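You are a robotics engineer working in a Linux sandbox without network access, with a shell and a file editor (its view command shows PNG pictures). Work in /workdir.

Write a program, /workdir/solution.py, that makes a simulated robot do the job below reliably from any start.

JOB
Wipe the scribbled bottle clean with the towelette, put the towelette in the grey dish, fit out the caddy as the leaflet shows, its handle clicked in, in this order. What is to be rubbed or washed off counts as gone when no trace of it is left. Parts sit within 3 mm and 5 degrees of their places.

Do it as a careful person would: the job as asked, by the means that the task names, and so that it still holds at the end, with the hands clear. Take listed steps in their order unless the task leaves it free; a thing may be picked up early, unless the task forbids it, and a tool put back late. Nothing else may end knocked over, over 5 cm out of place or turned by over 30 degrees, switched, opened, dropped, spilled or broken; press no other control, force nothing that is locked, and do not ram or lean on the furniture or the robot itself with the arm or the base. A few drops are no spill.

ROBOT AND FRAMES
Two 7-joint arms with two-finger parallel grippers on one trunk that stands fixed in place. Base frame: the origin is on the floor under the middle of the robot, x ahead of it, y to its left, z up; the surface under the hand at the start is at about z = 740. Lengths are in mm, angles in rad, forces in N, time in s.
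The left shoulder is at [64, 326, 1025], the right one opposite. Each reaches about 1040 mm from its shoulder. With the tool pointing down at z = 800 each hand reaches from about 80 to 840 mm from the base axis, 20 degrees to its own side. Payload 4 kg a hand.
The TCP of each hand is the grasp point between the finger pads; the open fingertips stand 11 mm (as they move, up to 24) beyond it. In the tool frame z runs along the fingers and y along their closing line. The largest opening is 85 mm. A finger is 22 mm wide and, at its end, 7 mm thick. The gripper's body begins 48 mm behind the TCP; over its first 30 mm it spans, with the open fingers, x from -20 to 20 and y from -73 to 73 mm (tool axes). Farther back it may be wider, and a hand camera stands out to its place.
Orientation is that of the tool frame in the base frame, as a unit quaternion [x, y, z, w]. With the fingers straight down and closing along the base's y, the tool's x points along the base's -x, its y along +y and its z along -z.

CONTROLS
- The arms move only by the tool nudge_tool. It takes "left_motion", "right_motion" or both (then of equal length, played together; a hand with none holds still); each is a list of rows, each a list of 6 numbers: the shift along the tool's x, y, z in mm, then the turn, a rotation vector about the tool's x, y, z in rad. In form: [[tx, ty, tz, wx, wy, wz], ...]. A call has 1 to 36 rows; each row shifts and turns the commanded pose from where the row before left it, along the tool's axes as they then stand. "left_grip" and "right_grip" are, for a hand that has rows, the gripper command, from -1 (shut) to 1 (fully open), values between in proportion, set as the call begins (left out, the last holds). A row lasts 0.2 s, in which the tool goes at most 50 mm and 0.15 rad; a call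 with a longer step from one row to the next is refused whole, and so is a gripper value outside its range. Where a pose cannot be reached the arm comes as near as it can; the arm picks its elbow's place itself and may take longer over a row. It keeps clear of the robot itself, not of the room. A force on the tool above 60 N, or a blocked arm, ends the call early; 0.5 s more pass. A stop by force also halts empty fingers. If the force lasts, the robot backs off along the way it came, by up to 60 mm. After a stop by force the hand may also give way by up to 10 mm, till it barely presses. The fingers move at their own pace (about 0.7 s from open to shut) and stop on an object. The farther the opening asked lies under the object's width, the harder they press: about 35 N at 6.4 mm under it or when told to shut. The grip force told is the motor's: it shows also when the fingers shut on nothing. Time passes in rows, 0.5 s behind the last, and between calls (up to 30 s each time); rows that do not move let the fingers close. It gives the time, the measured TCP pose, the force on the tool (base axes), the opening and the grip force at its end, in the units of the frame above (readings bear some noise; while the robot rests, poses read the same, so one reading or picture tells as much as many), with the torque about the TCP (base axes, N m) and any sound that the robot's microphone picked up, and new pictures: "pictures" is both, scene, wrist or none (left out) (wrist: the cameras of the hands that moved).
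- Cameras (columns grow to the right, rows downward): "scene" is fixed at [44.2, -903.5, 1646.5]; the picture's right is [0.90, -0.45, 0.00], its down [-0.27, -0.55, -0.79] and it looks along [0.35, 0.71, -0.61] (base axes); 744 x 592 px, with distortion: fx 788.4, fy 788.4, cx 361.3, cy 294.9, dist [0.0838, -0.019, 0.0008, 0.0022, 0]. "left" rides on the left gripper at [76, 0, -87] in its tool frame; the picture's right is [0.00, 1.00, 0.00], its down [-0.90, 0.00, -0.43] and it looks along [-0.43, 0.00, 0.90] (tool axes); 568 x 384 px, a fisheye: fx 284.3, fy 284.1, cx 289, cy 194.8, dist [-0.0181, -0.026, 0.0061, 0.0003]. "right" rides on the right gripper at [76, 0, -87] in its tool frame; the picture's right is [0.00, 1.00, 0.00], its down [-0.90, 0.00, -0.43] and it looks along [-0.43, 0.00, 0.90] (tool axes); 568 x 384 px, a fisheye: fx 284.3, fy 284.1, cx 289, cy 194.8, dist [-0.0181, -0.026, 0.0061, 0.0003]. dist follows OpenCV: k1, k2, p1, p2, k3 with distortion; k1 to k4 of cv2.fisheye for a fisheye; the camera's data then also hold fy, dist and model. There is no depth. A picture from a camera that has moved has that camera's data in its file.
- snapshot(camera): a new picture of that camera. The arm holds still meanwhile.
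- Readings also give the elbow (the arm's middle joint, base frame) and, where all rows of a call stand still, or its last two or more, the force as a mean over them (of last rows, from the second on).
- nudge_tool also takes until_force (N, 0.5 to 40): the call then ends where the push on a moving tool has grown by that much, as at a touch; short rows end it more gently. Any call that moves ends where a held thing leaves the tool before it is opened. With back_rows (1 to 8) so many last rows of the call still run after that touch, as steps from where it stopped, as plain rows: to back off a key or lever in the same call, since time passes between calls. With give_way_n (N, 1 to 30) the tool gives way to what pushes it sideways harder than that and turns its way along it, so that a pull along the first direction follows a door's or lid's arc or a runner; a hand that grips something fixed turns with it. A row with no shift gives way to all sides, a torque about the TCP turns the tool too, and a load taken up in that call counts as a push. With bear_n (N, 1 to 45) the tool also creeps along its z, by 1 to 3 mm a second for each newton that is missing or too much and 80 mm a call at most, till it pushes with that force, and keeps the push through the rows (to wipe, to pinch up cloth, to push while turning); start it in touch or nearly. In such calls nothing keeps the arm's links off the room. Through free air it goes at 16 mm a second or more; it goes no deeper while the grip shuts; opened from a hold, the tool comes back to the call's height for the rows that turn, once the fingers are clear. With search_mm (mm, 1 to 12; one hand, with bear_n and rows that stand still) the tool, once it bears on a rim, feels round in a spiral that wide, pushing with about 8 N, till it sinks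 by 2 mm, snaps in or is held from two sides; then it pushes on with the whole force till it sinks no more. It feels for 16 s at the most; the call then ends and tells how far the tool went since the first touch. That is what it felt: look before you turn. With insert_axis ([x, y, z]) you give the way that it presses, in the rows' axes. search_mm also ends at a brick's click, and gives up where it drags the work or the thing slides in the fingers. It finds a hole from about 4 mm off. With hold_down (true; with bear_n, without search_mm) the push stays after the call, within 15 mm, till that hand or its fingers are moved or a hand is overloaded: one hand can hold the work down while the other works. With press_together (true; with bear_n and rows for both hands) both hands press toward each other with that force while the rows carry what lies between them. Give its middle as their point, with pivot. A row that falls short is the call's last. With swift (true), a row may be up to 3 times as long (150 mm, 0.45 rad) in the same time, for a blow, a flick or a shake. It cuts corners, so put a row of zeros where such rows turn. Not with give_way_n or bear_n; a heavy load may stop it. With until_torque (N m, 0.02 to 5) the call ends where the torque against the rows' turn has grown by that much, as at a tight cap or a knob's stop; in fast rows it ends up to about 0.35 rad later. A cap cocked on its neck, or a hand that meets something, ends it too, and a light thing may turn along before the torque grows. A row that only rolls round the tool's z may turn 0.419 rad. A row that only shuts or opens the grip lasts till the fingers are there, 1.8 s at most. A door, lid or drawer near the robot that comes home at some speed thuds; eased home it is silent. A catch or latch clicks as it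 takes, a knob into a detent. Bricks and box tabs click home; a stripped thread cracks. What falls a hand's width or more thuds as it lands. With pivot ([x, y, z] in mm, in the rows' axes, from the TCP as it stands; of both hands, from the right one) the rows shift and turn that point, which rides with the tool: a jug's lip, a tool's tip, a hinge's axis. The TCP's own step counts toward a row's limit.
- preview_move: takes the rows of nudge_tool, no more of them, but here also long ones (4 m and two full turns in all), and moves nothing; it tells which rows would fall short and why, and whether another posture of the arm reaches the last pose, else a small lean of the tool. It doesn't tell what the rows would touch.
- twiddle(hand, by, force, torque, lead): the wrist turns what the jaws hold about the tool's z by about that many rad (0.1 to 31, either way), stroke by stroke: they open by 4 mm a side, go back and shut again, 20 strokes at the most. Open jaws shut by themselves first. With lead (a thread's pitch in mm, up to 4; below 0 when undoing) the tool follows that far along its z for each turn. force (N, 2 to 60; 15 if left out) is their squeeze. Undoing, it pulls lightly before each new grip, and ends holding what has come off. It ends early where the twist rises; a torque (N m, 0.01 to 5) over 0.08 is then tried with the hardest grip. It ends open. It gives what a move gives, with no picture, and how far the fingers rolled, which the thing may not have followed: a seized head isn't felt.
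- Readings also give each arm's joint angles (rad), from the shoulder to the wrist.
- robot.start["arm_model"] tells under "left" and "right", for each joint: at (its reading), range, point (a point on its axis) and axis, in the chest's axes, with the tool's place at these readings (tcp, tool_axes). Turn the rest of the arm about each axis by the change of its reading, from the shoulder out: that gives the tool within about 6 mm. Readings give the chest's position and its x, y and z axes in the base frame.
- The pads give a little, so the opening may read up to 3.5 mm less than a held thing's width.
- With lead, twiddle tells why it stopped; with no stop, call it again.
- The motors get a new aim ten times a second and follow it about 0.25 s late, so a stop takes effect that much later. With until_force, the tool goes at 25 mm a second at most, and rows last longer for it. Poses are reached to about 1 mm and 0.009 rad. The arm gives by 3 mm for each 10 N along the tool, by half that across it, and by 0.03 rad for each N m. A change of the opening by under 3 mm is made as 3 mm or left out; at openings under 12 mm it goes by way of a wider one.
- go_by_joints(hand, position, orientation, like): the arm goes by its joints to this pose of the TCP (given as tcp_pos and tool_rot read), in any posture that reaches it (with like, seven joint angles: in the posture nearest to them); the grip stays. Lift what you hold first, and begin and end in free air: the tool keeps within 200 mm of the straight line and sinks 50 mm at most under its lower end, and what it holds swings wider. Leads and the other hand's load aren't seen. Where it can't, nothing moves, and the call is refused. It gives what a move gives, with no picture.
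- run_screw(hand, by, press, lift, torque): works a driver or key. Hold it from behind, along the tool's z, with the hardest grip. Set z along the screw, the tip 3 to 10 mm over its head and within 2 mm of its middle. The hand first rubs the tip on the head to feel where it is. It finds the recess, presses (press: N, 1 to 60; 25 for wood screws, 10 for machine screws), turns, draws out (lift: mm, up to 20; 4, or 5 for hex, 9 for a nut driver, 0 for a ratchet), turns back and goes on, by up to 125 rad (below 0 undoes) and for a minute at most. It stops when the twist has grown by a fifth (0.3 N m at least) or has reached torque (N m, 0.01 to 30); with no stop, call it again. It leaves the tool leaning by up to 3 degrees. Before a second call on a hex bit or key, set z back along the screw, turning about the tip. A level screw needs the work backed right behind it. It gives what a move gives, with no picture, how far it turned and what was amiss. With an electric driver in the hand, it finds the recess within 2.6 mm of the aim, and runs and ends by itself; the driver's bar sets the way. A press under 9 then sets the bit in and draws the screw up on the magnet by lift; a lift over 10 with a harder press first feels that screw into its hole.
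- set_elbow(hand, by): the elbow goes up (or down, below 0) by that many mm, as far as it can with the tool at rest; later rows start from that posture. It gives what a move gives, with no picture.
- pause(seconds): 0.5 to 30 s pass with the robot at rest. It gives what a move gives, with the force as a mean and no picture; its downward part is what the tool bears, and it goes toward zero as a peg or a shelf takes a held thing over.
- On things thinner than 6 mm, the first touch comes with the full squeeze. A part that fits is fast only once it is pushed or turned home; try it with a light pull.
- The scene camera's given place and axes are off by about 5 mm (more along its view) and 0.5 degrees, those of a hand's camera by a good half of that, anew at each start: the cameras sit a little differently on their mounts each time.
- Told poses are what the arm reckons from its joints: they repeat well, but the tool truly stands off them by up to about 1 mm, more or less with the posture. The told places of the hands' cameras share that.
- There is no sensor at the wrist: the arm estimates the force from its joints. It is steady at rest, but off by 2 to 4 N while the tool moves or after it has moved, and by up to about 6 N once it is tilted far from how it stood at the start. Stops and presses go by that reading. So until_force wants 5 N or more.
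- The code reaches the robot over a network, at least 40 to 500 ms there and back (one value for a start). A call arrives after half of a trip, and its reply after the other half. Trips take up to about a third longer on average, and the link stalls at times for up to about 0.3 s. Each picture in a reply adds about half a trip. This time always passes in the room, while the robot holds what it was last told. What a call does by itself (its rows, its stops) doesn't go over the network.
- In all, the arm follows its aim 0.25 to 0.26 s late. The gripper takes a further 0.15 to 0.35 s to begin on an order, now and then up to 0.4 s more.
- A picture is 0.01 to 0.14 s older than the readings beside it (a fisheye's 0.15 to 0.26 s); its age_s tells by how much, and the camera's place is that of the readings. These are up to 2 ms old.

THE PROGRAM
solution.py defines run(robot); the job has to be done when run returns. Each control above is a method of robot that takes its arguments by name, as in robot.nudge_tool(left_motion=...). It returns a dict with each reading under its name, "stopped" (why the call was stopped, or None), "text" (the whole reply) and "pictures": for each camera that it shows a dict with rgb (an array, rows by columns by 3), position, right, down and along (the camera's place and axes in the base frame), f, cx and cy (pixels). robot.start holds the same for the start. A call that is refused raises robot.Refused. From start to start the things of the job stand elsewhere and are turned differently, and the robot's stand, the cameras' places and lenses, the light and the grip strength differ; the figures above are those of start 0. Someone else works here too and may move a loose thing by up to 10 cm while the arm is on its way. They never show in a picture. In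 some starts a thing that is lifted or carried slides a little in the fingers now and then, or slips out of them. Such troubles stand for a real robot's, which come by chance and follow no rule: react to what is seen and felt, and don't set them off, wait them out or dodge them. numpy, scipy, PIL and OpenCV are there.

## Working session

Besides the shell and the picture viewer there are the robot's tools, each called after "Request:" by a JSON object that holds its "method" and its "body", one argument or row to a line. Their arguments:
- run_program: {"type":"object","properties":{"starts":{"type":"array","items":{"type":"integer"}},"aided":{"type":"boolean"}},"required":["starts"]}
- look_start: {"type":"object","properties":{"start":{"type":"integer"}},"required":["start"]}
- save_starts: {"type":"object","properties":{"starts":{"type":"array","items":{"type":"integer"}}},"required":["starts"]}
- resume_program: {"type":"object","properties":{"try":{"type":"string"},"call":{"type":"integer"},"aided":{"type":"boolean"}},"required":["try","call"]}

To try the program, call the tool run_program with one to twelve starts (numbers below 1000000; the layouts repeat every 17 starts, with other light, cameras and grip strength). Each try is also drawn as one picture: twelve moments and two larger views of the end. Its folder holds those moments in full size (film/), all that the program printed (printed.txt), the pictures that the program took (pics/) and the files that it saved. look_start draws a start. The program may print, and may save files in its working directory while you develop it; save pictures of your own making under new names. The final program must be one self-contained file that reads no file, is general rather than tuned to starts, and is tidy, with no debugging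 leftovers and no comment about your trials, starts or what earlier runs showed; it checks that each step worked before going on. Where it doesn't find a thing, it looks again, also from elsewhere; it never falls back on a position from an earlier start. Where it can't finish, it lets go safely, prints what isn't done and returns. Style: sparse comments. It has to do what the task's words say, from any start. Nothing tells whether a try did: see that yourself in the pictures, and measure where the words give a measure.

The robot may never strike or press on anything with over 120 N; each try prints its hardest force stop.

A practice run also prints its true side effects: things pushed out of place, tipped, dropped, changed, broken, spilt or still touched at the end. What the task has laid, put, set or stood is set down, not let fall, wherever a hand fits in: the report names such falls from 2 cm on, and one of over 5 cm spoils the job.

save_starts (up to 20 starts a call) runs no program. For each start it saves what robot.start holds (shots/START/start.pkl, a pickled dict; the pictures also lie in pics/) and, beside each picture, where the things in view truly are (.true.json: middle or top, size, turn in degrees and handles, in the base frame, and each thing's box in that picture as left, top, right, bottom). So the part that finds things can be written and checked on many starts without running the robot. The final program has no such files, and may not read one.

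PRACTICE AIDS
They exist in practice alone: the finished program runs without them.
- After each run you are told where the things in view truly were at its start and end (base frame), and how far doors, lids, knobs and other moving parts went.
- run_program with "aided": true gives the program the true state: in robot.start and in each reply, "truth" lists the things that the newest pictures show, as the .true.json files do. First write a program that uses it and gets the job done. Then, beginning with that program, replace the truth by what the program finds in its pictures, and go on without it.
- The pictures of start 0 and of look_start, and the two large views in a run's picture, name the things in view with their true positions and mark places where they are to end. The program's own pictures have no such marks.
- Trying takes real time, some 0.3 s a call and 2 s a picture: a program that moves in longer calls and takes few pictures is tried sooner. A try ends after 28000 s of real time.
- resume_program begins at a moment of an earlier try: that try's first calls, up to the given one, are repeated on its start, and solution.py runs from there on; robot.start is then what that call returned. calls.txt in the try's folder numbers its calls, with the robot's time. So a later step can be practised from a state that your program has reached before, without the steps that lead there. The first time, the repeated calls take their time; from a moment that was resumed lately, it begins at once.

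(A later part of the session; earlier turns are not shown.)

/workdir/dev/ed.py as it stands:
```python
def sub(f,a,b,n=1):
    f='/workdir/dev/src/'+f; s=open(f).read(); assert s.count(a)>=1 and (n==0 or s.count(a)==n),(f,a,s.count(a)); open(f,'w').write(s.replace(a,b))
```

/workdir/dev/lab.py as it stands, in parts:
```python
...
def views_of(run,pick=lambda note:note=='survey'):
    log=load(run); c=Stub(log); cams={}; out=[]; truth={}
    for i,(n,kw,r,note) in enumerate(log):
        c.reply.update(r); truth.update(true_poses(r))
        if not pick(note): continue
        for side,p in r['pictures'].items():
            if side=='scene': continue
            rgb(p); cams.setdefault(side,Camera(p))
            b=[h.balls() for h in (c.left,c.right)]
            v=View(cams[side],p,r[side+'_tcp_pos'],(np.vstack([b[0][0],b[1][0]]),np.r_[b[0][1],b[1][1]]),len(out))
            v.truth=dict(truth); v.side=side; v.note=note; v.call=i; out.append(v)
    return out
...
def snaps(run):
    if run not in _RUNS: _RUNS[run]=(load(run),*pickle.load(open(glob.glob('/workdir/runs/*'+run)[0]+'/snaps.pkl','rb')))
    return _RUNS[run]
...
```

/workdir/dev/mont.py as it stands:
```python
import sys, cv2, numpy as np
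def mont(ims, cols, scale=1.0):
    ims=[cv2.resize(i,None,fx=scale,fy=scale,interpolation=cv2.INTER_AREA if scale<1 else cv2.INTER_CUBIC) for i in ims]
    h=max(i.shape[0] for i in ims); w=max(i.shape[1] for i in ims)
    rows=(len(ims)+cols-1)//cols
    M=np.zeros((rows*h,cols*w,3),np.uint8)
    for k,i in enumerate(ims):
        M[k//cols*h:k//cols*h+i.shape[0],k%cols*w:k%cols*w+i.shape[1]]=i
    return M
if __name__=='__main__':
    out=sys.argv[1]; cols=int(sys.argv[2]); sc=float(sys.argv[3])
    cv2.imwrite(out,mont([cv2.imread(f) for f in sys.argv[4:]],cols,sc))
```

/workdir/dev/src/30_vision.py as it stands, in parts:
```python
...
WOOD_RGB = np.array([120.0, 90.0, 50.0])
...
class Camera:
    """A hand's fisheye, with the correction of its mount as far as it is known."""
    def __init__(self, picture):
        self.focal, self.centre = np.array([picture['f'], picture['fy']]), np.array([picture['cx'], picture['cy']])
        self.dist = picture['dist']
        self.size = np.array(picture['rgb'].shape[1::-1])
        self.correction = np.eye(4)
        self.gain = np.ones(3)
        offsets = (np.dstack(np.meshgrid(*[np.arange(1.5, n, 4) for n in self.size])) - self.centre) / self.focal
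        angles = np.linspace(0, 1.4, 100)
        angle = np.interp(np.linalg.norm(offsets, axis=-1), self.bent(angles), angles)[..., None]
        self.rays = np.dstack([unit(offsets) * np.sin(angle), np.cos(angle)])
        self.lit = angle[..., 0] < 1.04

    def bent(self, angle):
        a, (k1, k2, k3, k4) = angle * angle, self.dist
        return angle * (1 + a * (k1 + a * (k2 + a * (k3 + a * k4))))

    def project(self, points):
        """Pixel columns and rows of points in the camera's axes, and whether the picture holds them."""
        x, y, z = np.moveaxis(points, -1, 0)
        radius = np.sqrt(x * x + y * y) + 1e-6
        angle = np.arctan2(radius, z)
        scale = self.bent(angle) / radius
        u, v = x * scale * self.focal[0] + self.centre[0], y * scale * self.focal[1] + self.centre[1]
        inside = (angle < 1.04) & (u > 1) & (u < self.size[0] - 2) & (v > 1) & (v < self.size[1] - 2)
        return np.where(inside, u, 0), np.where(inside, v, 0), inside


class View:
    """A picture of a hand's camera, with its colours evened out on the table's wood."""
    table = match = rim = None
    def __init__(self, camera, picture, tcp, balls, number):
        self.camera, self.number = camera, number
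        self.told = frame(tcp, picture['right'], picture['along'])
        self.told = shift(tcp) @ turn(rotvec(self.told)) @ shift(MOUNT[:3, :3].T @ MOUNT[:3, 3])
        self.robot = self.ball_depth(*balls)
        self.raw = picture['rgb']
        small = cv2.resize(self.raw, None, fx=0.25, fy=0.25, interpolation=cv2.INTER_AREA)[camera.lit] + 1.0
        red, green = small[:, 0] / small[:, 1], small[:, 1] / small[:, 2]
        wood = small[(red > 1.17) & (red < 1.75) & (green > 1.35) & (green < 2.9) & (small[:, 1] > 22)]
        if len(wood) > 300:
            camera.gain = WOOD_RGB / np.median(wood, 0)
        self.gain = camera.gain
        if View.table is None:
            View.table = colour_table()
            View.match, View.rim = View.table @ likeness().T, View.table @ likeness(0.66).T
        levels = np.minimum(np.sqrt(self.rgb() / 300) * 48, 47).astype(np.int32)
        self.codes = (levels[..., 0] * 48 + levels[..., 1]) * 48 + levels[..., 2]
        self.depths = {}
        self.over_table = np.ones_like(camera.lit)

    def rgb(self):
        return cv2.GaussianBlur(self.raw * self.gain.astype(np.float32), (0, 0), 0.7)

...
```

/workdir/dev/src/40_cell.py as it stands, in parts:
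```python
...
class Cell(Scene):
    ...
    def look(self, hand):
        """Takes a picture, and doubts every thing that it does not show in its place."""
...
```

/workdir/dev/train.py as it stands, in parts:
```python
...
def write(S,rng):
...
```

```bash
cd /workdir/dev; python3 - <<'E'
from ed import sub
sub('30_vision.py',"""        self.gain = np.ones(3)
""","")
sub('30_vision.py',"""        self.lit = angle[..., 0] < 1.04
""","""        self.lit = angle[..., 0] < 1.04
        colours = self.colours(picture)
        warmth = colours[:, 0] / colours[:, 2]
        self.gain = WOOD_RGB / np.median(colours[warmth >= np.percentile(warmth, 75)], 0)

    def colours(self, picture):
        small = cv2.resize(picture['rgb'], None, fx=0.25, fy=0.25, interpolation=cv2.INTER_AREA)[self.lit] + 1.0
        return small[small[:, 1] >= min(22, small[:, 1].mean())]

    def balance(self, picture):
        \"\"\"Renews the gains that give the table's wood, the warmest colour around, its usual look.\"\"\"
        colours = self.colours(picture)
        for _ in range(2):
            r, g, b = (colours * self.gain).T
            wood = colours[(r > 1.2 * g) & (r < 1.75 * g) & (g > 1.4 * b) & (g < 2.9 * b)]
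            if len(wood) > 300:
                self.gain = WOOD_RGB / np.median(wood, 0)
        return self.gain
""")
sub('30_vision.py',"""        small = cv2.resize(self.raw, None, fx=0.25, fy=0.25, interpolation=cv2.INTER_AREA)[camera.lit] + 1.0
        red, green = small[:, 0] / small[:, 1], small[:, 1] / small[:, 2]
        wood = small[(red > 1.17) & (red < 1.75) & (green > 1.35) & (green < 2.9) & (small[:, 1] > 22)]
        if len(wood) > 300:
            camera.gain = WOOD_RGB / np.median(wood, 0)
        self.gain = camera.gain
""","""        self.gain = camera.balance(picture)
""")
E
cat > t/gains.py <<'E'
import sys; sys.path.insert(0,"/workdir/dev")
from lab import *
for run in sys.argv[1:]:
    log,sn,shots=snaps(run)
    for p in log[0][2]['pictures'].values():
        if p['file']: rgb(p)
    cams={s:Camera(log[0][2]['pictures'][s]) for s in ('left','right')}; D=[]
    for k in sorted(shots) if isinstance(shots,dict) else range(len(shots)):
        i,side,tcp,balls,gain=shots[k]; p=log[i][2]['pictures'][side]; rgb(p)
        g=cams[side].balance(p); p.pop('rgb'); d=np.log(g/gain); D.append((k,side=='left',d[0]-d[1],d[1],d[2]-d[1],np.log(g[0]/g[1]),np.log(g[2]/g[1])))
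    D=np.array(D)
    for s in (0,1):
        E=D[D[:,1]==s]; print(run,s,len(E),'median',np.median(E[:,2:5],0),'max',np.abs(E[:,2:5]).max(0),'spread',np.ptp(E[:,5:],axis=0))
E
python3 t/gains.py 020_start132 020_start128 019_start112 019_start113 019_start117 019_start121 020_start134; cat t/plan.py | head -40; ls t
```

```text
020_start132 0 8 median [0. 0. 0.] max [0.01 0.01 0.02] spread [0.01 0.03]
020_start132 1 16 median [ 0.07  0.1  -0.12] max [0.21 0.24 0.26] spread [0.04 0.11]
020_start128 0 31 median [ 0.    0.   -0.01] max [0.03 0.08 0.06] spread [0.07 0.12]
020_start128 1 62 median [ 0.03 -0.03 -0.08] max [0.08 0.25 0.24] spread [0.07 0.18]
019_start112 0 48 median [0. 0. 0.] max [0.02 0.02 0.02] spread [0.06 0.12]
019_start112 1 48 median [ 0.   -0.   -0.01] max [0.03 0.1  0.09] spread [0.07 0.18]
019_start113 0 48 median [0. 0. 0.] max [0.03 0.04 0.03] spread [0.11 0.23]
019_start113 1 20 median [0. 0. 0.] max [0.01 0.03 0.03] spread [0.08 0.14]
019_start117 0 27 median [0. 0. 0.] max [0.01 0.01 0.04] spread [0.07 0.14]
019_start117 1 62 median [ 0.   -0.01 -0.01] max [0.03 0.09 0.07] spread [0.07 0.2 ]
019_start121 0 43 median [0. 0. 0.] max [0.01 0.08 0.07] spread [0.08 0.24]
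019_start121 1 56 median [ 0.01 -0.01 -0.02] max [0.05 0.14 0.09] spread [0.09 0.17]
020_start134 0 32 median [ 0.    0.   -0.01] max [0.03 0.11 0.05] spread [0.06 0.14]
020_start134 1 80 median [ 0.03 -0.02 -0.06] max [0.07 0.24 0.17] spread [0.08 0.22]
import sys, json; sys.path.insert(0,'/workdir/dev')
from lab import *
G={}
def job_of(run):
    log=load(run); truth={}
    for n,kw,r,note in log:
        truth.update(true_poses(r))
        for p in r['pictures'].values(): 
            if p['file']: rgb(p)
    robot=types.SimpleNamespace(start=log[0][2]); J=Job(robot); J.reply.update(log[-1][2])
    vs=J.views=views_of(run); J.find_table(J.views); J.views=[]
    if 'leaflet' not in truth: truth['leaflet']=J.find_leaflet(vs)
    for t in J.things:
        t.pose=truth.get(t.name)
        if t.pose is None: print('missing',t.name)
    for t in J.order:
        if t.name not in G: G[t.name]=grasps_of(t)
        t.grasps=G[t.name]
    J.fence(); J.lay_out(); return J
def show(J,m):
    kind,hand,g,pose,tk=m
    return f"{kind} {hand.side[0]} {g.role[0]}{g.cost:.1f}"+('' if kind=='goal' else f" at {pose[:3,3].round()}")
if __name__=='__main__':
  for run in sys.argv[1:] or SURVEYS:
    J=job_of(run); out=[]; t0=time.time()
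    t=J.scribbled
    for k in range(3):
        st=J.stations(); m=J.plan(t,st,20.,WIPE); out.append('W '+show(J,m)+(f' {m[3][:2,3].round()} n{len(st)} c{J.wiping_spin(m[3])[0]:.1f}' if m[0]=='goal' else ''))
        if m[0]=='goal': break
        t.pose=m[3]
    for t in J.order:
        for k in range(4):
            try: m=J.plan(t,[(J.caddy.pose@p,0.) for p in J.places[t]],HANDLE_LIFT if t is J.handle else CADDY_LIFT,SEAT)
            except NoWay: out.append(t.name[:4]+' NOWAY'); break
            out.append(t.name[:6]+' '+show(J,m)); t.pose=m[3]
            if m[0]!='rest': break
    print(run,round(time.time()-t0),' | '.join(out))
casts.py
cg.py
cgev.py
cgev2.py
dish.py
faces.py
final.py
find.py
g.py
gains.py
hv.py
hv2.py
icev.py
incaddy.py
joints.py
label.py
lastface.py
lying.py
mkcg.py
nudge.py
nw.py
oil.py
plan.py
s.py
s132.py
shape.py
shape2.py
slide.py
st.py
tint.py
tint2.py
tr.py
tube.py
v.py
```

```bash
cd /workdir/dev; python3 - <<'E'
from ed import sub
sub('30_vision.py',"""        self.gain = WOOD_RGB / np.median(colours[warmth >= np.percentile(warmth, 75)], 0)
""","""        self.gain = self.first_gain = WOOD_RGB / np.median(colours[warmth >= np.percentile(warmth, 75)], 0)
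""")
sub('30_vision.py',"""        for _ in range(2):
            r, g, b = (colours * self.gain).T
            wood = colours[(r > 1.2 * g) & (r < 1.75 * g) & (g > 1.4 * b) & (g < 2.9 * b)]
            if len(wood) > 300:
                self.gain = WOOD_RGB / np.median(wood, 0)
""","""        r, g, b = (colours * self.first_gain).T
        wood = colours[(r > 1.19 * g) & (r < 1.78 * g) & (g > 1.38 * b) & (g < 2.95 * b)]
        if len(wood) > 300:
            self.gain = WOOD_RGB / np.median(wood, 0)
""")
E
python3 t/gains.py 020_start132 020_start128 019_start112 019_start113 020_start134; cat t/find.py
```

```text
020_start132 0 8 median [0. 0. 0.] max [0.01 0.01 0.02] spread [0.01 0.04]
020_start132 1 16 median [ 0.06  0.1  -0.11] max [0.2  0.27 0.25] spread [0.03 0.1 ]
020_start128 0 31 median [0. 0. 0.] max [0.01 0.02 0.02] spread [0.06 0.09]
020_start128 1 62 median [ 0.03 -0.01 -0.07] max [0.07 0.19 0.21] spread [0.06 0.18]
019_start112 0 48 median [0. 0. 0.] max [0.01 0.02 0.02] spread [0.06 0.12]
019_start112 1 48 median [0. 0. 0.] max [0.01 0.06 0.03] spread [0.06 0.14]
019_start113 0 48 median [0. 0. 0.] max [0.01 0.01 0.02] spread [0.07 0.18]
019_start113 1 20 median [-0.01  0.01  0.02] max [0.05 0.1  0.09] spread [0.06 0.09]
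020_start134 0 32 median [0. 0. 0.] max [0.02 0.03 0.03] spread [0.06 0.14]
020_start134 1 80 median [ 0.02 -0.02 -0.05] max [0.06 0.19 0.13] spread [0.07 0.16]
import sys; sys.path.insert(0,'/workdir/dev')
from lab import *
def surveyed(run):
    vs=views_of(run); T=vs[-1].truth; S=Scene(); S.views=vs; S.count=len(vs)
    S.find_table(vs); A={}
    for t in (S.caddy,S.leaflet,S.dish,S.towelette,S.stand,*S.bottles,S.leaflet):
        if t is S.leaflet: t.pose=S.find_leaflet(vs)
        elif t is S.stand:
            t.pose,A[t]=S.find_kit(vs,list(S.slots))
            for m,p in S.slots.items(): m.pose=t.pose@p
        else: t.pose,A[t]=S.search(t,vs)
    ts=[S.caddy,S.dish,*S.bottles,*S.slots]; cams=list({v.camera:1 for v in vs})
    fits=[(S.sights(t,vs),t.pose,t.pose,IN_SLOT*(2,3,1,1,1,2) if t in S.slots else STANDING) for t in ts]
    for t,p in zip(ts,S.adjust(fits,(6,4,3,2,2),cams)): t.pose=p
    return S,T,A,vs,cams
if __name__=='__main__':
  E=[]
  for run in sys.argv[1:] or SURVEYS:
    t0=time.time(); S,T,A,vs,cams=surveyed(run)
    print(run,round(time.time()-t0),'agree',' '.join(f'{a:.2f}' for a in A.values()),'cam',*[np.r_[c.correction[:3,3],np.degrees(rotvec(c.correction))].round(1) for c in cams])
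    e={t.name:err(t,T[t.name]) for t in S.things if t.name in T}
    print('   ',' '.join(f"{n[:5]}{v.round(1).tolist()}".replace(' ','') for n,v in e.items() if np.abs(v[:2]).max()>(12 if n in('towelette','leaflet') else 3) or abs(v[2])>7)); E.append(e)
    cv2.imwrite('/tmp/a.png',mont([draw(v,S.things,1) for v in vs],3,1))
  for t in S.things:
    a=np.array([e[t.name] for e in E if t.name in e]); print(t.name,'mean',a.mean(0),'sd',a.std(0),'max',np.abs(a).max(0))
```

```bash
cd /workdir/dev; python3 - <<'E'
s=open('lab.py').read()
s=s.replace("rgb(p); cams.setdefault(side,Camera(p))","rgb(p); p0=log[0][2]['pictures'][side]; rgb(p0); cams.setdefault(side,Camera(p0))")
open('lab.py','w').write(s)
E
(python3 t/find.py $(ls ../runs | grep -E '^(020|019|018|017)_') > /tmp/find.txt 2>&1 &) ; cat src/50_plan.py src/22_grasps.py
```

```text
# ---------------------------------------------------------------- planning

NUDGE_LIFT, TABLE_LIFT, SLOT_LIFT, LOOSE_LIFT, CADDY_LIFT = 3.0, 14.0, 30.0, 50.0, 82.0
SLIDE = 30.0
RELAY_COST = 3.0


def run_in(tool, length, count=6):
    return np.array([tool @ shift(0, 0, -d) for d in np.linspace(0, length, count)])


class Berth:
    """A pose of a thing, and what it costs each hand (rows) to hold it there by each grasp (columns).

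    The costs go by reach at first; the room round a grasp is looked at only when that grasp is about to win.
    """

    def __init__(self, cell, thing, grasps, pose, lift, extra=0.0, leeway=0.0):
        self.cell, self.thing, self.grasps, self.pose, self.lift = cell, thing, grasps, pose, lift
        self.leeway = leeway
        self.tools = pose @ np.array([grasp.pose for grasp in grasps])
        backs = self.tools.copy()
        backs[:, :3, 3] -= self.tools[:, :3, 2] * [[grasp.run_in] for grasp in grasps]
        slack = np.array([np.min([hand.slack(T) for T in (self.tools, backs, raised(self.tools, lift))], 0)
                          for hand in cell.hands])
        lean = np.arccos(np.clip(-self.tools[:, 2, 2], -1, 1))
        own = np.array([grasp.cost for grasp in grasps])
        self.cost = np.where(slack > 0.02, 5 * np.maximum(0.25 - slack, 0) + 0.2 * lean + own / 2, np.inf) + extra
        self.cost[[hand.load not in (None, thing) for hand in cell.hands]] = np.inf
        self.checked = np.zeros(self.cost.shape, bool)
        for i, hand in enumerate(cell.hands):
            if hand.load is thing:
                yaws = hand.unwound([state_of(hand.aim), state_of(self.tools[-1])])[:, 3]
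                self.cost[i, -1] += 0.12 * abs(yaws[1] - yaws[0])

    def room(self, hand, grasp):
        tool = self.pose @ grasp.pose
        rise = np.array([raised(tool, dz) for dz in np.linspace(0, self.lift, 4)])
        return min(hand.room(poses, opening, ignore=(self.thing,), apart=None).min()
                   for poses, opening in ((run_in(tool, grasp.run_in), grasp.opening), (rise, grasp.width)))

    def check(self, i, j):
        """Adds the cost of tight room; tells whether it was known already."""
        if self.checked[i, j]:
            return True
        hand, grasp = self.cell.hands[i], self.grasps[j]
        room = self.room(hand, grasp)
        free = room > 0.4 - self.leeway
        if free and hand.load is self.thing and grasp.pose is hand.grasp:
            free = hand.route(hand.aim, raised(self.tools[j], self.lift), hand.opening, hand.load, hand.grasp, None)
        self.cost[i, j] += 0.2 * max(7 - room, 0) if free else np.inf
        self.checked[i, j] = True
        return False

    def best(self, i, count):
        """The cheapest grasps of one hand."""
        while True:
            order = [j for j in np.argsort(self.cost[i])[:count] if np.isfinite(self.cost[i, j])]
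            if all([self.check(i, j) for j in order]):
                return order


def link(source, targets, thorough=True):
    """The cheapest carry from a berth to one of the targets: (cost, hand's index, grasp's index, target)."""
    while True:
        totals = source.cost + np.array([target.cost for target in targets])
        k, i, j = np.unravel_index(totals.argmin(), totals.shape)
        if not thorough or not np.isfinite(totals[k, i, j]) or source.check(i, j) and targets[k].check(i, j):
            return totals[k, i, j], i, j, targets[k]


def cheapest(options, price):
    """The option of least price, and that price. price(option, thorough) is a lower bound unless it is thorough."""
    bounds = [price(option, False) for option in options]
    best = np.inf, None
    for tried, k in enumerate(np.argsort(bounds)):
        if bounds[k] >= best[0] or tried > 12 and best[1] is not None:
            break
        best = min(best, (price(options[k], True), options[k]), key=lambda pair: pair[0])
    return best


class Planner(Cell):
    """Chooses hands, grasps and places to put things down between two grasps."""

    def lift_of(self, thing):
        if thing in self.waiting:
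            return SLOT_LIFT
        if self.over_caddy(thing):
            return NUDGE_LIFT if self.nearly_placed(thing) else CADDY_LIFT
        return LOOSE_LIFT if thing.play is LOOSE else TABLE_LIFT

    def nearest_place(self, thing):
        local = inverse(self.caddy.pose) @ thing.pose
        return min(self.places[thing], key=lambda place: gap(place, local)[1])

    def misfit(self, thing):
        """How far a thing is from its place, in mm and rad."""
        local, place = inverse(self.caddy.pose) @ thing.pose, self.nearest_place(thing)
        angle = tilt_of(local) if thing.round else gap(place, local)[1]
        return np.linalg.norm(carry(local, thing.middle) - carry(place, thing.middle)), angle

    def nearly_placed(self, thing):
        """Whether a toiletry stands in its own compartment."""
        return thing in self.bottles and tilt_of(thing.pose) < 0.1 and self.misfit(thing)[0] < 18

    def over_caddy(self, thing):
        return self.within_caddy(carry(thing.pose, thing.balls[:, :3])).any()

    def source(self, thing):
        """The berth that a thing is in; for a thing in hand, the grasp as measured is its last column."""
        hand = self.holder(thing)
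        if hand is None:
            failures = np.array([grasp.failures for grasp in thing.grasps])
            return Berth(self, thing, thing.grasps, thing.pose, self.lift_of(thing), 1.2 * failures, thing.leeway)
        held = copy.copy(hand.hold)
        held.pose = hand.grasp
        source = Berth(self, thing, [*thing.grasps, held], thing.pose, 0.0, np.inf)
        source.cost[self.hands.index(hand), -1] = 0.0
        source.checked[:] = True
        return source

    def targets(self, source, goals, lift, role):
        extra = np.array([1.2 * grasp.failures if grasp.role == role else np.inf for grasp in source.grasps])
        return [Berth(self, source.thing, source.grasps, pose, lift, extra + cost) for pose, cost in goals]

    def spoilt(self, points):
        """The extra cost of places on the table near to those where something went wrong."""
        away = np.linalg.norm(points[:, None, :2] - np.reshape(self.failed_spots, (-1, 2)), axis=-1)
        return np.maximum(1.5 - away / 70, 0).sum(1)

    def free_spots(self, thing, count=14, spacing=75, least=45, ignore=()):
        """Open places on the table, each with a cost, the best first."""
        spots = np.stack(np.meshgrid(np.arange(300, 760, 20), np.arange(-420, 421, 20), TABLE + 3), -1).reshape(-1, 3)
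        room = np.minimum(self.distance(spots, np.zeros(len(spots)), (thing, *ignore), 0.0),
                          self.inside_table(spots) - 30)
        cost = np.maximum(120 - room, 0) / 50 + np.linalg.norm(spots[:, :2] - (440, 0), axis=1) / 500
        cost += np.where(room < least, np.inf, self.spoilt(spots))
        chosen = []
        while len(chosen) < count and np.isfinite(cost.min()):
            chosen.append((spots[cost.argmin(), :2], cost.min()))
            cost[np.linalg.norm(spots[:, :2] - chosen[-1][0], axis=1) < spacing] = np.inf
        return chosen

    def relays(self, source, rests):
        """Berths on the open table."""
        thing, berths = source.thing, []
        for spot, cost in self.free_spots(thing):
            cost += np.linalg.norm(spot - thing.centre[:2]) / 700 + 0.3 * self.random.random()
            for pose in np.concatenate([self.resting([spot], rest, thing.middle, 8) for rest in rests]):
                points = carry(pose, thing.balls[:, :3])
                free = self.distance(points, thing.balls[:, 3], (thing,), 0.0).min()
                if free > 15 and self.inside_table(points).min() > 30:
                    berths.append(Berth(self, thing, source.grasps, pose, TABLE_LIFT + SLIDE, cost / 2))
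        return berths

    def plan(self, thing, goals, lift, role):
        """The next move toward one of the goals, each a pose and a cost.

        A move is (kind, hand, grasp, pose of the thing, the other hand's grasp).
        """
        source = self.source(thing)
        goals = self.targets(source, goals, lift, role)
        upright_rest = thing in self.bottles

        def move(kind, carried):
            _, i, j, berth = carried
            return kind, self.hands[i], source.grasps[j], berth.pose, None

        direct = link(source, goals)
        if direct[0] < RELAY_COST:
            return move('goal', direct)
        if upright_rest:
            cost, relay = cheapest(self.relays(source, thing.rests[:1]), lambda berth, thorough:
                                   link(source, [berth], thorough)[0] + link(berth, goals, thorough)[0])
            if cost + 1 < direct[0]:
                return move('rest', link(source, [relay]))
        if np.isfinite(direct[0]) and (upright_rest or direct[0] < 2 * RELAY_COST):
            return move('goal', direct)
        handed = None if upright_rest else self.hand_over(source, goals)
        if handed:
            return handed
        if np.isfinite(direct[0]):
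            return move('goal', direct)
        for rests in (thing.rests[:1], thing.rests[1:]):
            aside = self.aside(source, rests)
            if aside:
                return move('rest', aside)
        handed = self.hand_over(source, self.relays(source, thing.rests)[::5]) if self.holder(thing) else None
        if handed:
            return handed
        self.stuck = thing
        raise NoWay(f'there is no way to move the {thing.name}')

    def aside(self, source, rests):
        """A carry to an open place where the thing is easy to take again."""
        def price(berth, thorough):
            choices = np.minimum(np.isfinite(berth.cost).mean(1), 0.4).sum()
            return link(source, [berth], thorough)[0] + 6 * (0.8 - choices)

        berth = cheapest(self.relays(source, rests), price)[1] if rests else None
        return berth and link(source, [berth])

    def dragging(self, thing):
        """A hand, its tool with shut fingertips on a lying thing, and a shift to more room; or None."""
        points, radii = carry(thing.pose, thing.balls[:, :3]), thing.balls[:, 3]
        grip = carry(thing.pose, (0, 0, 130)) if thing is self.handle else thing.centre
        above = carry(inverse(thing.pose), grip + 200 * UP)
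        top = grip + (200 - min(box_hits(above, -thing.pose[2:3, :3], thing.boxes)[0], 200)) * UP
        if top[2] > TABLE + 65 or self.over_caddy(thing) and self.within_caddy(grip):
            return None
        options = []
        for way in map(heading, np.arange(24) * math.pi / 12):
            free = np.array([self.distance(points + s * way, radii, (thing,), 0.0) for s in range(0, 241, 10)])
            for k in range(3, len(free)):
                if free[:k + 1].min() > min(free[0].min(), 0) - 3 and self.inside_table(points + 10 * k * way).min() > 30:
                    room = np.minimum(free[k], 45).mean() + min(free[k].min(), 30) / 2
                    away = np.linalg.norm(top[:2] + 10 * k * way[:2] - (480, 0))
                    options.append((0.4 * k + 0.03 * away - room + 4 * self.random.random(), 10 * k * way))
        for _, pull in sorted(options, key=lambda option: option[0])[:40]:
            for hand in self.hands:
                for tool in [hanging(top, k * math.pi / 4, lean) for lean in hand.leans(top) for k in range(8)]:
                    tool = tool @ shift(0, 0, -tip_reach(0))
                    poses = np.array([shift(t * pull + dz * UP) @ tool for t in (0, 0.5, 1) for dz in (3, 50)])
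                    if hand.load is None and hand.slack(poses).min() > 0.03:
                        if hand.room(poses, 0.0, ignore=(thing,), apart=None).min() > 2:
                            return hand, tool, pull
        return None

    def hand_over(self, source, goals):
        """A move that passes the thing from one hand to the other, in the air."""
        options = []
        for i in (0, 1):
            takes = {k: goal.cost[1 - i, k] for goal in goals for k in goal.best(1 - i, 8)}
            options += [(source.cost[i, j] + cost, i, j, k) for j in source.best(i, 14) for k, cost in takes.items()]
        tries = 0
        for _, i, j, k in sorted(options):
            given, taken = source.grasps[j], source.grasps[k]
            if tries < 25 and self.fingers_apart(given, taken) > 3:
                tries += 1
                pose = self.meeting(source.thing, self.hands[i], given, taken)
                if pose is not None:
                    return 'pass', self.hands[i], given, pose, taken
        return None

    @staticmethod
    def fingers_apart(given, taken):
        """The least gap between two grippers while one comes in and the other goes."""
        def balls(grasp, opening, length):
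            shape = hand_balls(opening)
            poses = run_in(grasp.pose, length, 4 if length else 1)
            return carry(poses, shape[:, :3]).reshape(-1, 3), np.tile(shape[:, 3], len(poses))

        return min(ball_gaps(balls(a, a.width, 0), balls(b, b.opening, b.run_in)).min()
                   for a, b in ((given, taken), (taken, given)))

    def meeting(self, thing, giver, given, taken, count=4000):
        """A low pose in the air at which both hands reach the thing, or None."""
        taker, draw = giver.other, self.random
        between_tools = unit(given.pose[:3, 2] + taken.pose[:3, 2])
        level = Rotation.align_vectors([-UP], [between_tools])[0]
        turns = (Rotation.from_rotvec(draw.normal(size=(count, 3)) * (0.3, 0.3, 0))
                 * Rotation.from_rotvec(draw.uniform(-math.pi, math.pi, (count, 1)) * UP) * level)
        points = draw.uniform((350, -200, TABLE + 60), (620, 200, TABLE + 280), (count, 3))
        poses = stacked(turns, points - turns.apply(thing.middle))
        slack = np.min([hand.slack(poses @ grasp.pose @ shift(0, 0, -back))
                        for hand, grasp in ((giver, given), (taker, taken)) for back in (0, grasp.run_in)], 0)
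        cost = 6 * np.maximum(0.3 - slack, 0) + (points[:, 2] - TABLE) / 150 + np.abs(points[:, 0] - 480) / 300
        for pose in [poses[k] for k in np.argsort(cost) if slack[k] > 0.06][:80]:
            ways = [(hand, run_in(pose @ grasp.pose, grasp.run_in, 3), grasp.opening)
                    for hand, grasp in ((giver, given), (taker, taken))]
            if giver.room(ways[0][1][:1], given.width, thing, given.pose, apart=None)[0] < 25:
                continue
            if min(hand.room(*way, ignore=(thing,), apart=None).min() for hand, *way in ways) < 18:
                continue
            first, second = (hand.swept(*way) for hand, *way in ways)
            arm = first[1] > 35
            if ball_gaps((first[0][arm], first[1][arm]), second).min() > 25:
                return pose
        return None


# ---------------------------------------------------------------- grasps

SEAT, CARRY, WIPE = 'seat', 'carry', 'wipe'


class Grasp:
    """A tool pose in a thing's frame, with the thing's width between the pads and the job that it is fit for."""

    def __init__(self, thing, pose, cost, role=SEAT, spare=14.0):
        self.pose, self.cost, self.role = pose, cost, role
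        cloud = carry(inverse(pose), np.vstack([thing.edge_points + s * thing.edge_runs for s in (-0.3, 0, 0.3)]))
        self.width = 30.0
        for _ in range(2):
            tip = tip_reach(self.width)
            pinched = cloud[(np.abs(cloud[:, 0]) < 11) & (np.abs(cloud[:, 2] - tip + 18.5) < 18.5)]
            self.width = min(2 * np.abs(pinched[:, 1]).max(initial=0), 80.0)
        self.opening = min(self.width + spare, FULL_OPENING)
        swept = cloud[(np.abs(cloud[:, 0]) < 25) & (np.abs(cloud[:, 1]) < self.opening / 2 + 15)]
        self.run_in = float(np.clip(tip - swept[:, 2].min(initial=0) + 30, 65, 95))
        self.sound = 2 < self.width < (43 if thing.soft else 78)
        self.failures = 0
        for opening, back in ((self.width, 0), (self.opening, 0), (self.opening, 20), (self.opening, 40)):
            balls = hand_balls(opening)
            balls = balls[balls[:, 2] < tip - (42 if opening == self.width else -9)]
            gaps = KDTree(cloud).query(balls[:, :3] - (0, 0, back))[0] - balls[:, 3]
            self.sound = self.sound and gaps.min() > 0.5


def from_above(z, spin, pitch, roll=0.0, x=0.0):
    return shift(x, 0, z) @ turn(roll, 0, 0) @ turn(0, 0, spin) @ turn(0, pitch, 0) @ DOWN


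def bottle_grasps(thing, height, cap=None):
    """From above or aslant at the given height of the TCP, from the side for a lying bottle, and by the cap."""
    spins = np.arange(0, 2 * math.pi, math.pi / (8 if thing.round else 2))
    pitches = np.array([0, 0.2, -0.2, 0.4, -0.4, 0.6, -0.6, 0.8, -0.8])
    for spin in spins:
        across = 0.0 if thing.round else 0.7 * abs(math.sin(spin))
        for pitch in pitches:
            yield Grasp(thing, from_above(height - 12 * abs(math.sin(pitch)), spin, pitch), across + abs(pitch))
        wide, thick = thing.half[:2] if across > 0.3 else thing.half[1::-1]
        for pitch, share in ((0.8, 1.4), (1.0, 1.4), (1.3, 1.4), (1.57, 1.4), (0.75, 0.8), (1.0, 0.85), (1.3, 1),
                             (1.57, 1), (1.9, 1), (2.2, 1), (1.2, 1.88), (1.57, 1.84), (1.57, 0.4), (1.9, 0.4)):
            at_end = abs(share - 1) > 0.5
            beyond = tip_reach(20 if at_end else 2 * wide)
            beyond += (11 * abs(math.cos(pitch)) - min(thick, 20) + 4) / math.sin(pitch)
            for side in (1, -1):
                pose = from_above(share * thing.half[2], spin, side * pitch) @ shift(0, 0, -max(beyond, 0))
                yield Grasp(thing, pose, across + pitch + 2 * at_end, CARRY, 10 if at_end else 14)
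    for spin in np.arange(0, 2 * math.pi, math.pi / 6) if cap else ():
        for pitch in pitches:
            z = cap + 25.5 * math.cos(pitch) + 11 * abs(math.sin(pitch))
            yield Grasp(thing, from_above(z, spin, pitch), 0.8 + 1.3 * abs(pitch))


def wiping_grasps(thing):
    """Across the width of the shoulders, with the hand's camera over the front."""
    for lean in (0.26, 0.42, 0.1):
        pose = from_above(98, math.pi / 2, 0, lean)
        yield Grasp(thing, pose, 0.5 + 3 * abs(lean - 0.26), WIPE)


def divider_grasps(thing):
    """By the edges of the tab, by the faces, and across the plate when it lies flat."""
    length = thing.half[0]
    for side in (1, -1):
        for pitch in (0, 0.15, -0.15, 0.3, -0.3, 0.45, -0.45, 0.6, -0.6):
            pose = from_above(59.5, side * math.pi / 2, pitch) @ shift(0, 0, -tip_reach(39))
            yield Grasp(thing, pose, abs(pitch))
        spin = (1 - side) * math.pi / 2
        for pitch in (0, 0.35, -0.35):
            yield Grasp(thing, from_above(74, spin, pitch), 1 + abs(pitch))
        for x in (length - 20, 20 - length):
            for z, pitch in ((56, 0), (44, math.copysign(0.8, x)), (28, math.copysign(1.57, x)), (0, math.pi)):
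                yield Grasp(thing, from_above(z, spin, pitch, x=x), 2, CARRY)
        for x in sorted({0, 56, -56, length - 14, 14 - length}):
            for roll in (math.pi / 2, -math.pi / 2):
                for depth in (1.0, 8.0):
                    pose = from_above(28 if x else 38, spin, 0, x=x)
                    pose = turned_in_place(pose, (roll, 0, 0)) @ shift(0, 0, depth - tip_reach(56 if x else 76))
                    yield Grasp(thing, pose, 1.5 + abs(x) / 200 - depth / 20, CARRY, 10)


def handle_grasps(thing):
    """Round the sleeve from any side, and by the bar next to it."""
    for spin in (0, math.pi):
        for roll in (0, 0.2, -0.2, 0.4, -0.4, 0.6, -0.6):
            for pitch in (0, 0.25, -0.25):
                pose = from_above(130, spin, pitch, roll) @ shift(0, 0, -8)
                yield Grasp(thing, pose, abs(roll) + 1.5 * abs(pitch), spare=18)
        for roll in (1.0, -1.0, 1.3, -1.3, 1.57, -1.57, 1.9, -1.9):
            for x in (0, 38, -38, 68, -68):
                for depth in (7.5, 15):
                    pose = from_above(130, spin, 0, roll, x) @ shift(0, 0, depth - tip_reach(18))
                    yield Grasp(thing, pose, 1.5 + abs(x) / 100 - depth / 30, CARRY)


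def grasps_of(thing):
    tops = {'conditioner bottle': (108, 108.5), 'hair oil': (107, 106.5), 'bath foam': (119,), 'hand cream': (114,),
            'deodorant': (105,), 'talc': (104,)}
    if thing.name in tops:
        grasps = list(bottle_grasps(thing, *tops[thing.name]))
        grasps += wiping_grasps(thing) if thing.name == 'conditioner bottle' else []
    else:
        grasps = handle_grasps(thing) if thing.name == 'handle' else divider_grasps(thing)
    return [grasp for grasp in grasps if grasp.sound]
```

```bash
cd /workdir/dev; cat src/55_handling.py src/80_main.py
```

```text
# ---------------------------------------------------------------- taking and putting

class Handler(Planner):
    """Takes things and sets them down, and gets the hands out of trouble."""

    def observe(self, hand):
        view = self.look(hand)
        for thing in self.things:
            if thing.doubted:
                raise Trouble(f'the {thing.name} is not where it was')
        return view

    def take(self, hand, thing, grasp):
        """Closes the fingers on a thing, which may be in the other hand, and lifts it if it is not."""
        giver, lift = self.holder(thing), self.lift_of(thing)
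        back = shift(0, 0, -grasp.run_in)
        grasp.failures += 0.5
        for _ in range(3):
            hand.travel(thing.pose @ grasp.pose @ back, grasp.opening)
            self.observe(hand)
            if giver:
                self.check_grasp(giver)
            else:
                self.track(thing, 4)
            tool = thing.pose @ grasp.pose
            if gap(tool @ back, hand.aim)[0] < 5:
                break
        grasp.failures += 0.5
        way = run_in(tool, grasp.run_in)
        room = hand.room(way, grasp.opening, ignore=(thing,), apart=0.0 if giver else None).min()
        if room < -0.8 - thing.leeway or hand.slack(way).min() < 0:
            raise Trouble(f'the fingers do not get round the {thing.name}')
        if giver is None:
            hand.claim(way, grasp.opening, (thing,))
        hand.move(tool @ back)
        hand.settle(tool @ back, 1.0, 0.01, 2)
        blocked = hand.line(tool, speed=0.4, until_force=8) and gap(hand.at, tool)[0] > 5
        if not blocked:
            (self.close_gently if thing.soft else self.close_on)(hand, grasp)
        if blocked or abs(hand.opening - grasp.width + 1) > min(9 if thing.soft else 5.5, 0.4 * grasp.width):
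            hand.grip(grasp.opening)
            hand.line(hand.aim @ back, speed=0.5)
            if giver is None:
                self.doubt(thing, self.count)
            raise Trouble(f'the {thing.name} was not met as expected')
        grasp.failures -= 1
        hand.load, hand.hold, hand.grasp = thing, grasp, grasp.pose
        hand.wary, thing.leeway = thing is self.tube, 0.0
        for group in (self.waiting, self.fitted):
            if thing in group:
                group.remove(thing)
        if giver:
            self.release(giver)
        thing.moved(hand.at @ inverse(hand.grasp), self.count, IN_HAND)
        if giver is None:
            hand.move(raised(hand.aim, lift), speed=0.4)
            thing.pose = hand.at @ inverse(hand.grasp)
        hand.insist()

    @staticmethod
    def close_on(hand, grasp):
        """Fingers that reach for something flat slide along the table as they close."""
        tips = hand_balls(grasp.width)
        low = (carry(hand.aim, tips[:, :3])[:, 2] - tips[:, 3]).min() - TABLE
        if low < 2.5 and hand.aim[2, 2] < -0.8:
            hand.send([hand.aim] * 5, bear_n=5)
            hand.send([hand.aim] * 7, 0.0, bear_n=5)
        else:
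            hand.grip(0.0)
        if hand.reading('finger_force') < 15:
            hand.send([hand.aim] * 3)
        hand.pinch = 0.45 * hand.opening

    @staticmethod
    def close_gently(hand, grasp):
        """Closes step by step, only until the grip holds."""
        for width in 1.15 * grasp.width - np.arange(9, 22, 3.2):
            hand.grip(width)
            forces = [hand.reading('finger_force')]
            hand.send([hand.aim] * 3)
            hand.pinch = max(width, 0) + 1.2
            if min(*forces, hand.reading('finger_force')) > 11:
                break

    @staticmethod
    def release(hand):
        if hand.other.load is not hand.load:
            hand.claim(run_in(hand.aim, hand.hold.run_in), hand.hold.opening, (hand.load,))
        hand.load, hand.busy = None, False
        hand.grip(hand.hold.opening)
        if hand.opening < hand.hold.opening - 4:
            hand.send([hand.aim] * 3)
        hand.move(hand.aim @ shift(0, 0, -hand.hold.run_in), speed=0.6)

    def hover(self, hand, place, height, base=None):
        """Brings the load over a place, which may be given in the frame of a base, and returns that place."""
        thing = hand.load
        hand.hold.failures += 1
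        pose = place if base is None else base.pose @ place
        for _ in range(3):
            hand.travel(raised(pose, height) @ hand.grasp)
            hand.insist()
            self.observe(hand)
            if base:
                self.track(base, 1)
                pose = base.pose @ place
            self.check_grasp(hand, hand.wary)
            hand.wary = False
            distance, angle = gap(raised(pose, height), thing.pose)
            if distance < 5 and angle < 0.05:
                break
        tools = np.array([raised(pose, dz) @ hand.grasp for dz in (0, height / 2, height)])
        if hand.slack(tools).min() < -0.03 or hand.room(tools, hand.opening, apart=None).min() < -1:
            raise Trouble(f'the {thing.name} sits badly in the fingers')
        hand.hold.failures -= 1
        hand.claim(tools, hand.hold.opening, (thing,))
        hand.move(tools[-1], speed=0.5)
        return pose

    @staticmethod
    def lower(hand, pose, past, force=6):
        """Lowers the load till it touches, at most so far past a pose. Returns how high over it it then is."""
        hand.line(raised(pose, -past) @ hand.grasp, speed=0.3, until_force=force)
        hand.insist()
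        return (hand.at @ inverse(hand.grasp))[2, 3] - pose[2, 3]

    def set_down(self, hand, pose):
        thing = hand.load
        self.failed_spots.append(pose[:2, 3])
        self.hover(hand, pose, TABLE_LIFT + SLIDE)
        if self.lower(hand, pose, 15) > 12:
            hand.wary = True
            hand.move(raised(hand.aim, 20), speed=0.5)
            raise Trouble(f'something is in the way of the {thing.name}')
        self.failed_spots.pop()
        thing.moved(pose, self.count, STANDING)
        self.release(hand)
        self.observe(hand)
        self.track(thing)

    def pass_on(self, giver, pose, taken):
        thing = giver.load
        giver.travel(pose @ giver.grasp)
        giver.insist()
        giver.busy = True
        self.observe(giver)
        self.check_grasp(giver)
        if gap(thing.pose, pose)[1] > 0.1 and giver.slack((pose @ giver.grasp)[None])[0] > 0:
            giver.travel(pose @ giver.grasp)
            self.observe(giver)
        self.take(giver.other, thing, taken)

    def advance(self, thing, move):
        """Makes a planned move. Returns the hand if it now holds the thing fit for the goal."""
        kind, hand, grasp, pose, taken = move
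        if hand.load is None:
            self.take(hand, thing, grasp)
        if kind == 'rest':
            self.set_down(hand, pose)
        elif kind == 'pass':
            self.pass_on(hand, pose, taken)
        return hand if kind == 'goal' else None

    def forget_load(self, hand):
        """The load has left the fingers and lies somewhere under them."""
        if hand.load is self.bundle:
            thing, self.towelette.pose = self.towelette, shift(*hand.at[:2, 3], TABLE)
        else:
            thing, hand.load.pose = hand.load, hand.at @ inverse(hand.grasp)
        hand.load = None
        self.doubt(thing, self.count)

    def withdraw(self, hand):
        """Gets a hand out from between things."""
        doubted = [thing for thing in self.things if thing.doubted]
        low = hand.at[2, 3] < TABLE + 200
        if not low or hand.room(hand.at[None], hand.opening, hand.load, hand.grasp, doubted)[0] > 12 and hand.load:
            return
        ways = [raised(hand.aim, 45)] if hand.load else [hand.aim @ shift(0, 0, -70), raised(hand.aim, 60)]
        for goal in ways:
            if hand.slack(goal[None])[0] > 0 and hand.room(goal[None], hand.opening, ignore=doubted, apart=0.0)[0] > 0:
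                hand.line(goal, speed=0.5)
                return

    def recover(self):
        for hand in self.hands:
            hand.busy = False
            if hand.load is not None and not hand.holding():
                self.forget_load(hand)
        for hand in self.hands:
            self.withdraw(hand)
            hand.mind_wrist()
            hand.mind_elbow()
            if hand.load is not None and (hand.astray or hand.load is self.stuck):
                self.stuck = None
                self.unload(hand)
        thing, self.stuck = self.stuck, None
        if thing is not None:
            self.dislodge(thing)

    def dislodge(self, thing):
        """Drags a thing that the fingers cannot get round into the open; failing that, they may brush past."""
        thing.leeway = min(thing.leeway + 1.5, 6.0)
        drag = self.dragging(thing)
        if drag:
            hand, tool, pull = drag
            hand.travel(raised(tool, 50), 0.0)
            hand.claim(np.array([tool, shift(pull) @ tool]), 0.0, (thing,))
            if hand.line(raised(tool, -8), speed=0.3, until_force=6):
                hand.send([hand.aim] * 3, bear_n=8)
                hand.line(shift(pull) @ hand.aim, speed=0.15, bear_n=8)
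                thing.pose = shift((hand.at - tool)[:3, 3] * (1, 1, 0)) @ thing.pose
            hand.line(raised(hand.aim, 70), speed=0.5)
        self.doubt(thing, self.count)

    def unload(self, hand):
        """Lowers whatever is in the fingers onto an open place till it touches, and lets go."""
        thing, pose = hand.load, hand.aim @ inverse(hand.grasp)
        drop = (carry(pose, thing.balls[:, :3])[:, 2] - thing.balls[:, 3]).min() - TABLE
        middle, spots = carry(pose, thing.middle), self.free_spots(thing)

        def descent(tool):
            """How far the arm is free to go down."""
            depths = np.arange(0, tool[2, 3] - TABLE, 5.0)
            poses = np.array([raised(tool, -depth) for depth in depths])
            free = (hand.room(poses, hand.opening, apart=None) > 0) & (hand.slack(poses) > -0.03)
            return depths[np.logical_and.accumulate(free)].max(initial=0)

        for yaw, (spot, _) in itertools.product((0, 0.5, -0.5, 1, -1, 1.6, -1.6), spots):
            goal = upright(*spot, 60 - drop, yaw) @ shift(*-middle[:2], 0) @ hand.aim
            if descent(goal) >= 55:
                with contextlib.suppress(NoWay):
                    hand.travel(goal)
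                    break
        low = raised(hand.aim, -descent(hand.aim) - 5)
        hand.claim(low[None], hand.hold.opening, (thing,))
        hand.line(low, speed=0.4, until_force=6)
        self.forget_load(hand)
        hand.astray = False
        self.release(hand)


# ---------------------------------------------------------------- the job

class Job(Fitter):
    def persist(self, step, moves):
        """Repeats a step until it tells that it is done, and puts right what goes wrong on the way."""
        troubles = 0
        for _ in range(moves):
            try:
                if troubles:
                    self.recover()
                self.clear_doubts()
                if step():
                    return
                troubles = 0
            except Trouble as trouble:
                print(f'Trying again: {trouble}')
                troubles += 1
                if troubles > 9:
                    break
        raise GiveUp('it did not work after many tries')

    def look_round(self):
        self.survey()
        self.lay_out()
        return True

    def put_bottle_down(self):
        """Stands the wiped bottle up where it can be taken for the caddy later."""
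        thing = self.scribbled
        if self.holder(thing):
            self.stand_up(thing)
        return not self.holder(thing)

    def let_go(self):
        """Puts down whatever is held, and takes the hands away."""
        self.recover()
        for hand in self.hands:
            if hand.load is self.bundle:
                self.lay_towelette_aside()
            elif hand.load is not None:
                self.unload(hand)
        for hand in self.hands:
            if not hand.parked:
                hand.park()
        return True

    def work(self):
        steps = [('finding the things', self.look_round, 3),
                 ('wiping the bottle', self.wipe, 40),
                 ('putting the bottle down', self.put_bottle_down, 8),
                 ('putting the towelette in the dish', self.put_towelette_away, 14),
                 ('fitting out the caddy', self.fit_out, 90)]
        for thing in self.order:
            thing.grasps = grasps_of(thing)
        try:
            while steps:
                self.persist(*steps[0][1:])
                steps.pop(0)
        except GiveUp as reason:
            print(f'Not done: {"; ".join(step[0] for step in steps)} ({reason}).')
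        else:
            print('The job is done.')
        for _ in range(3):
            try:
                return self.let_go()
            except Trouble as trouble:
                print(f'The hands are not clear yet: {trouble}')


def run(robot):
    Job(robot).work()
```

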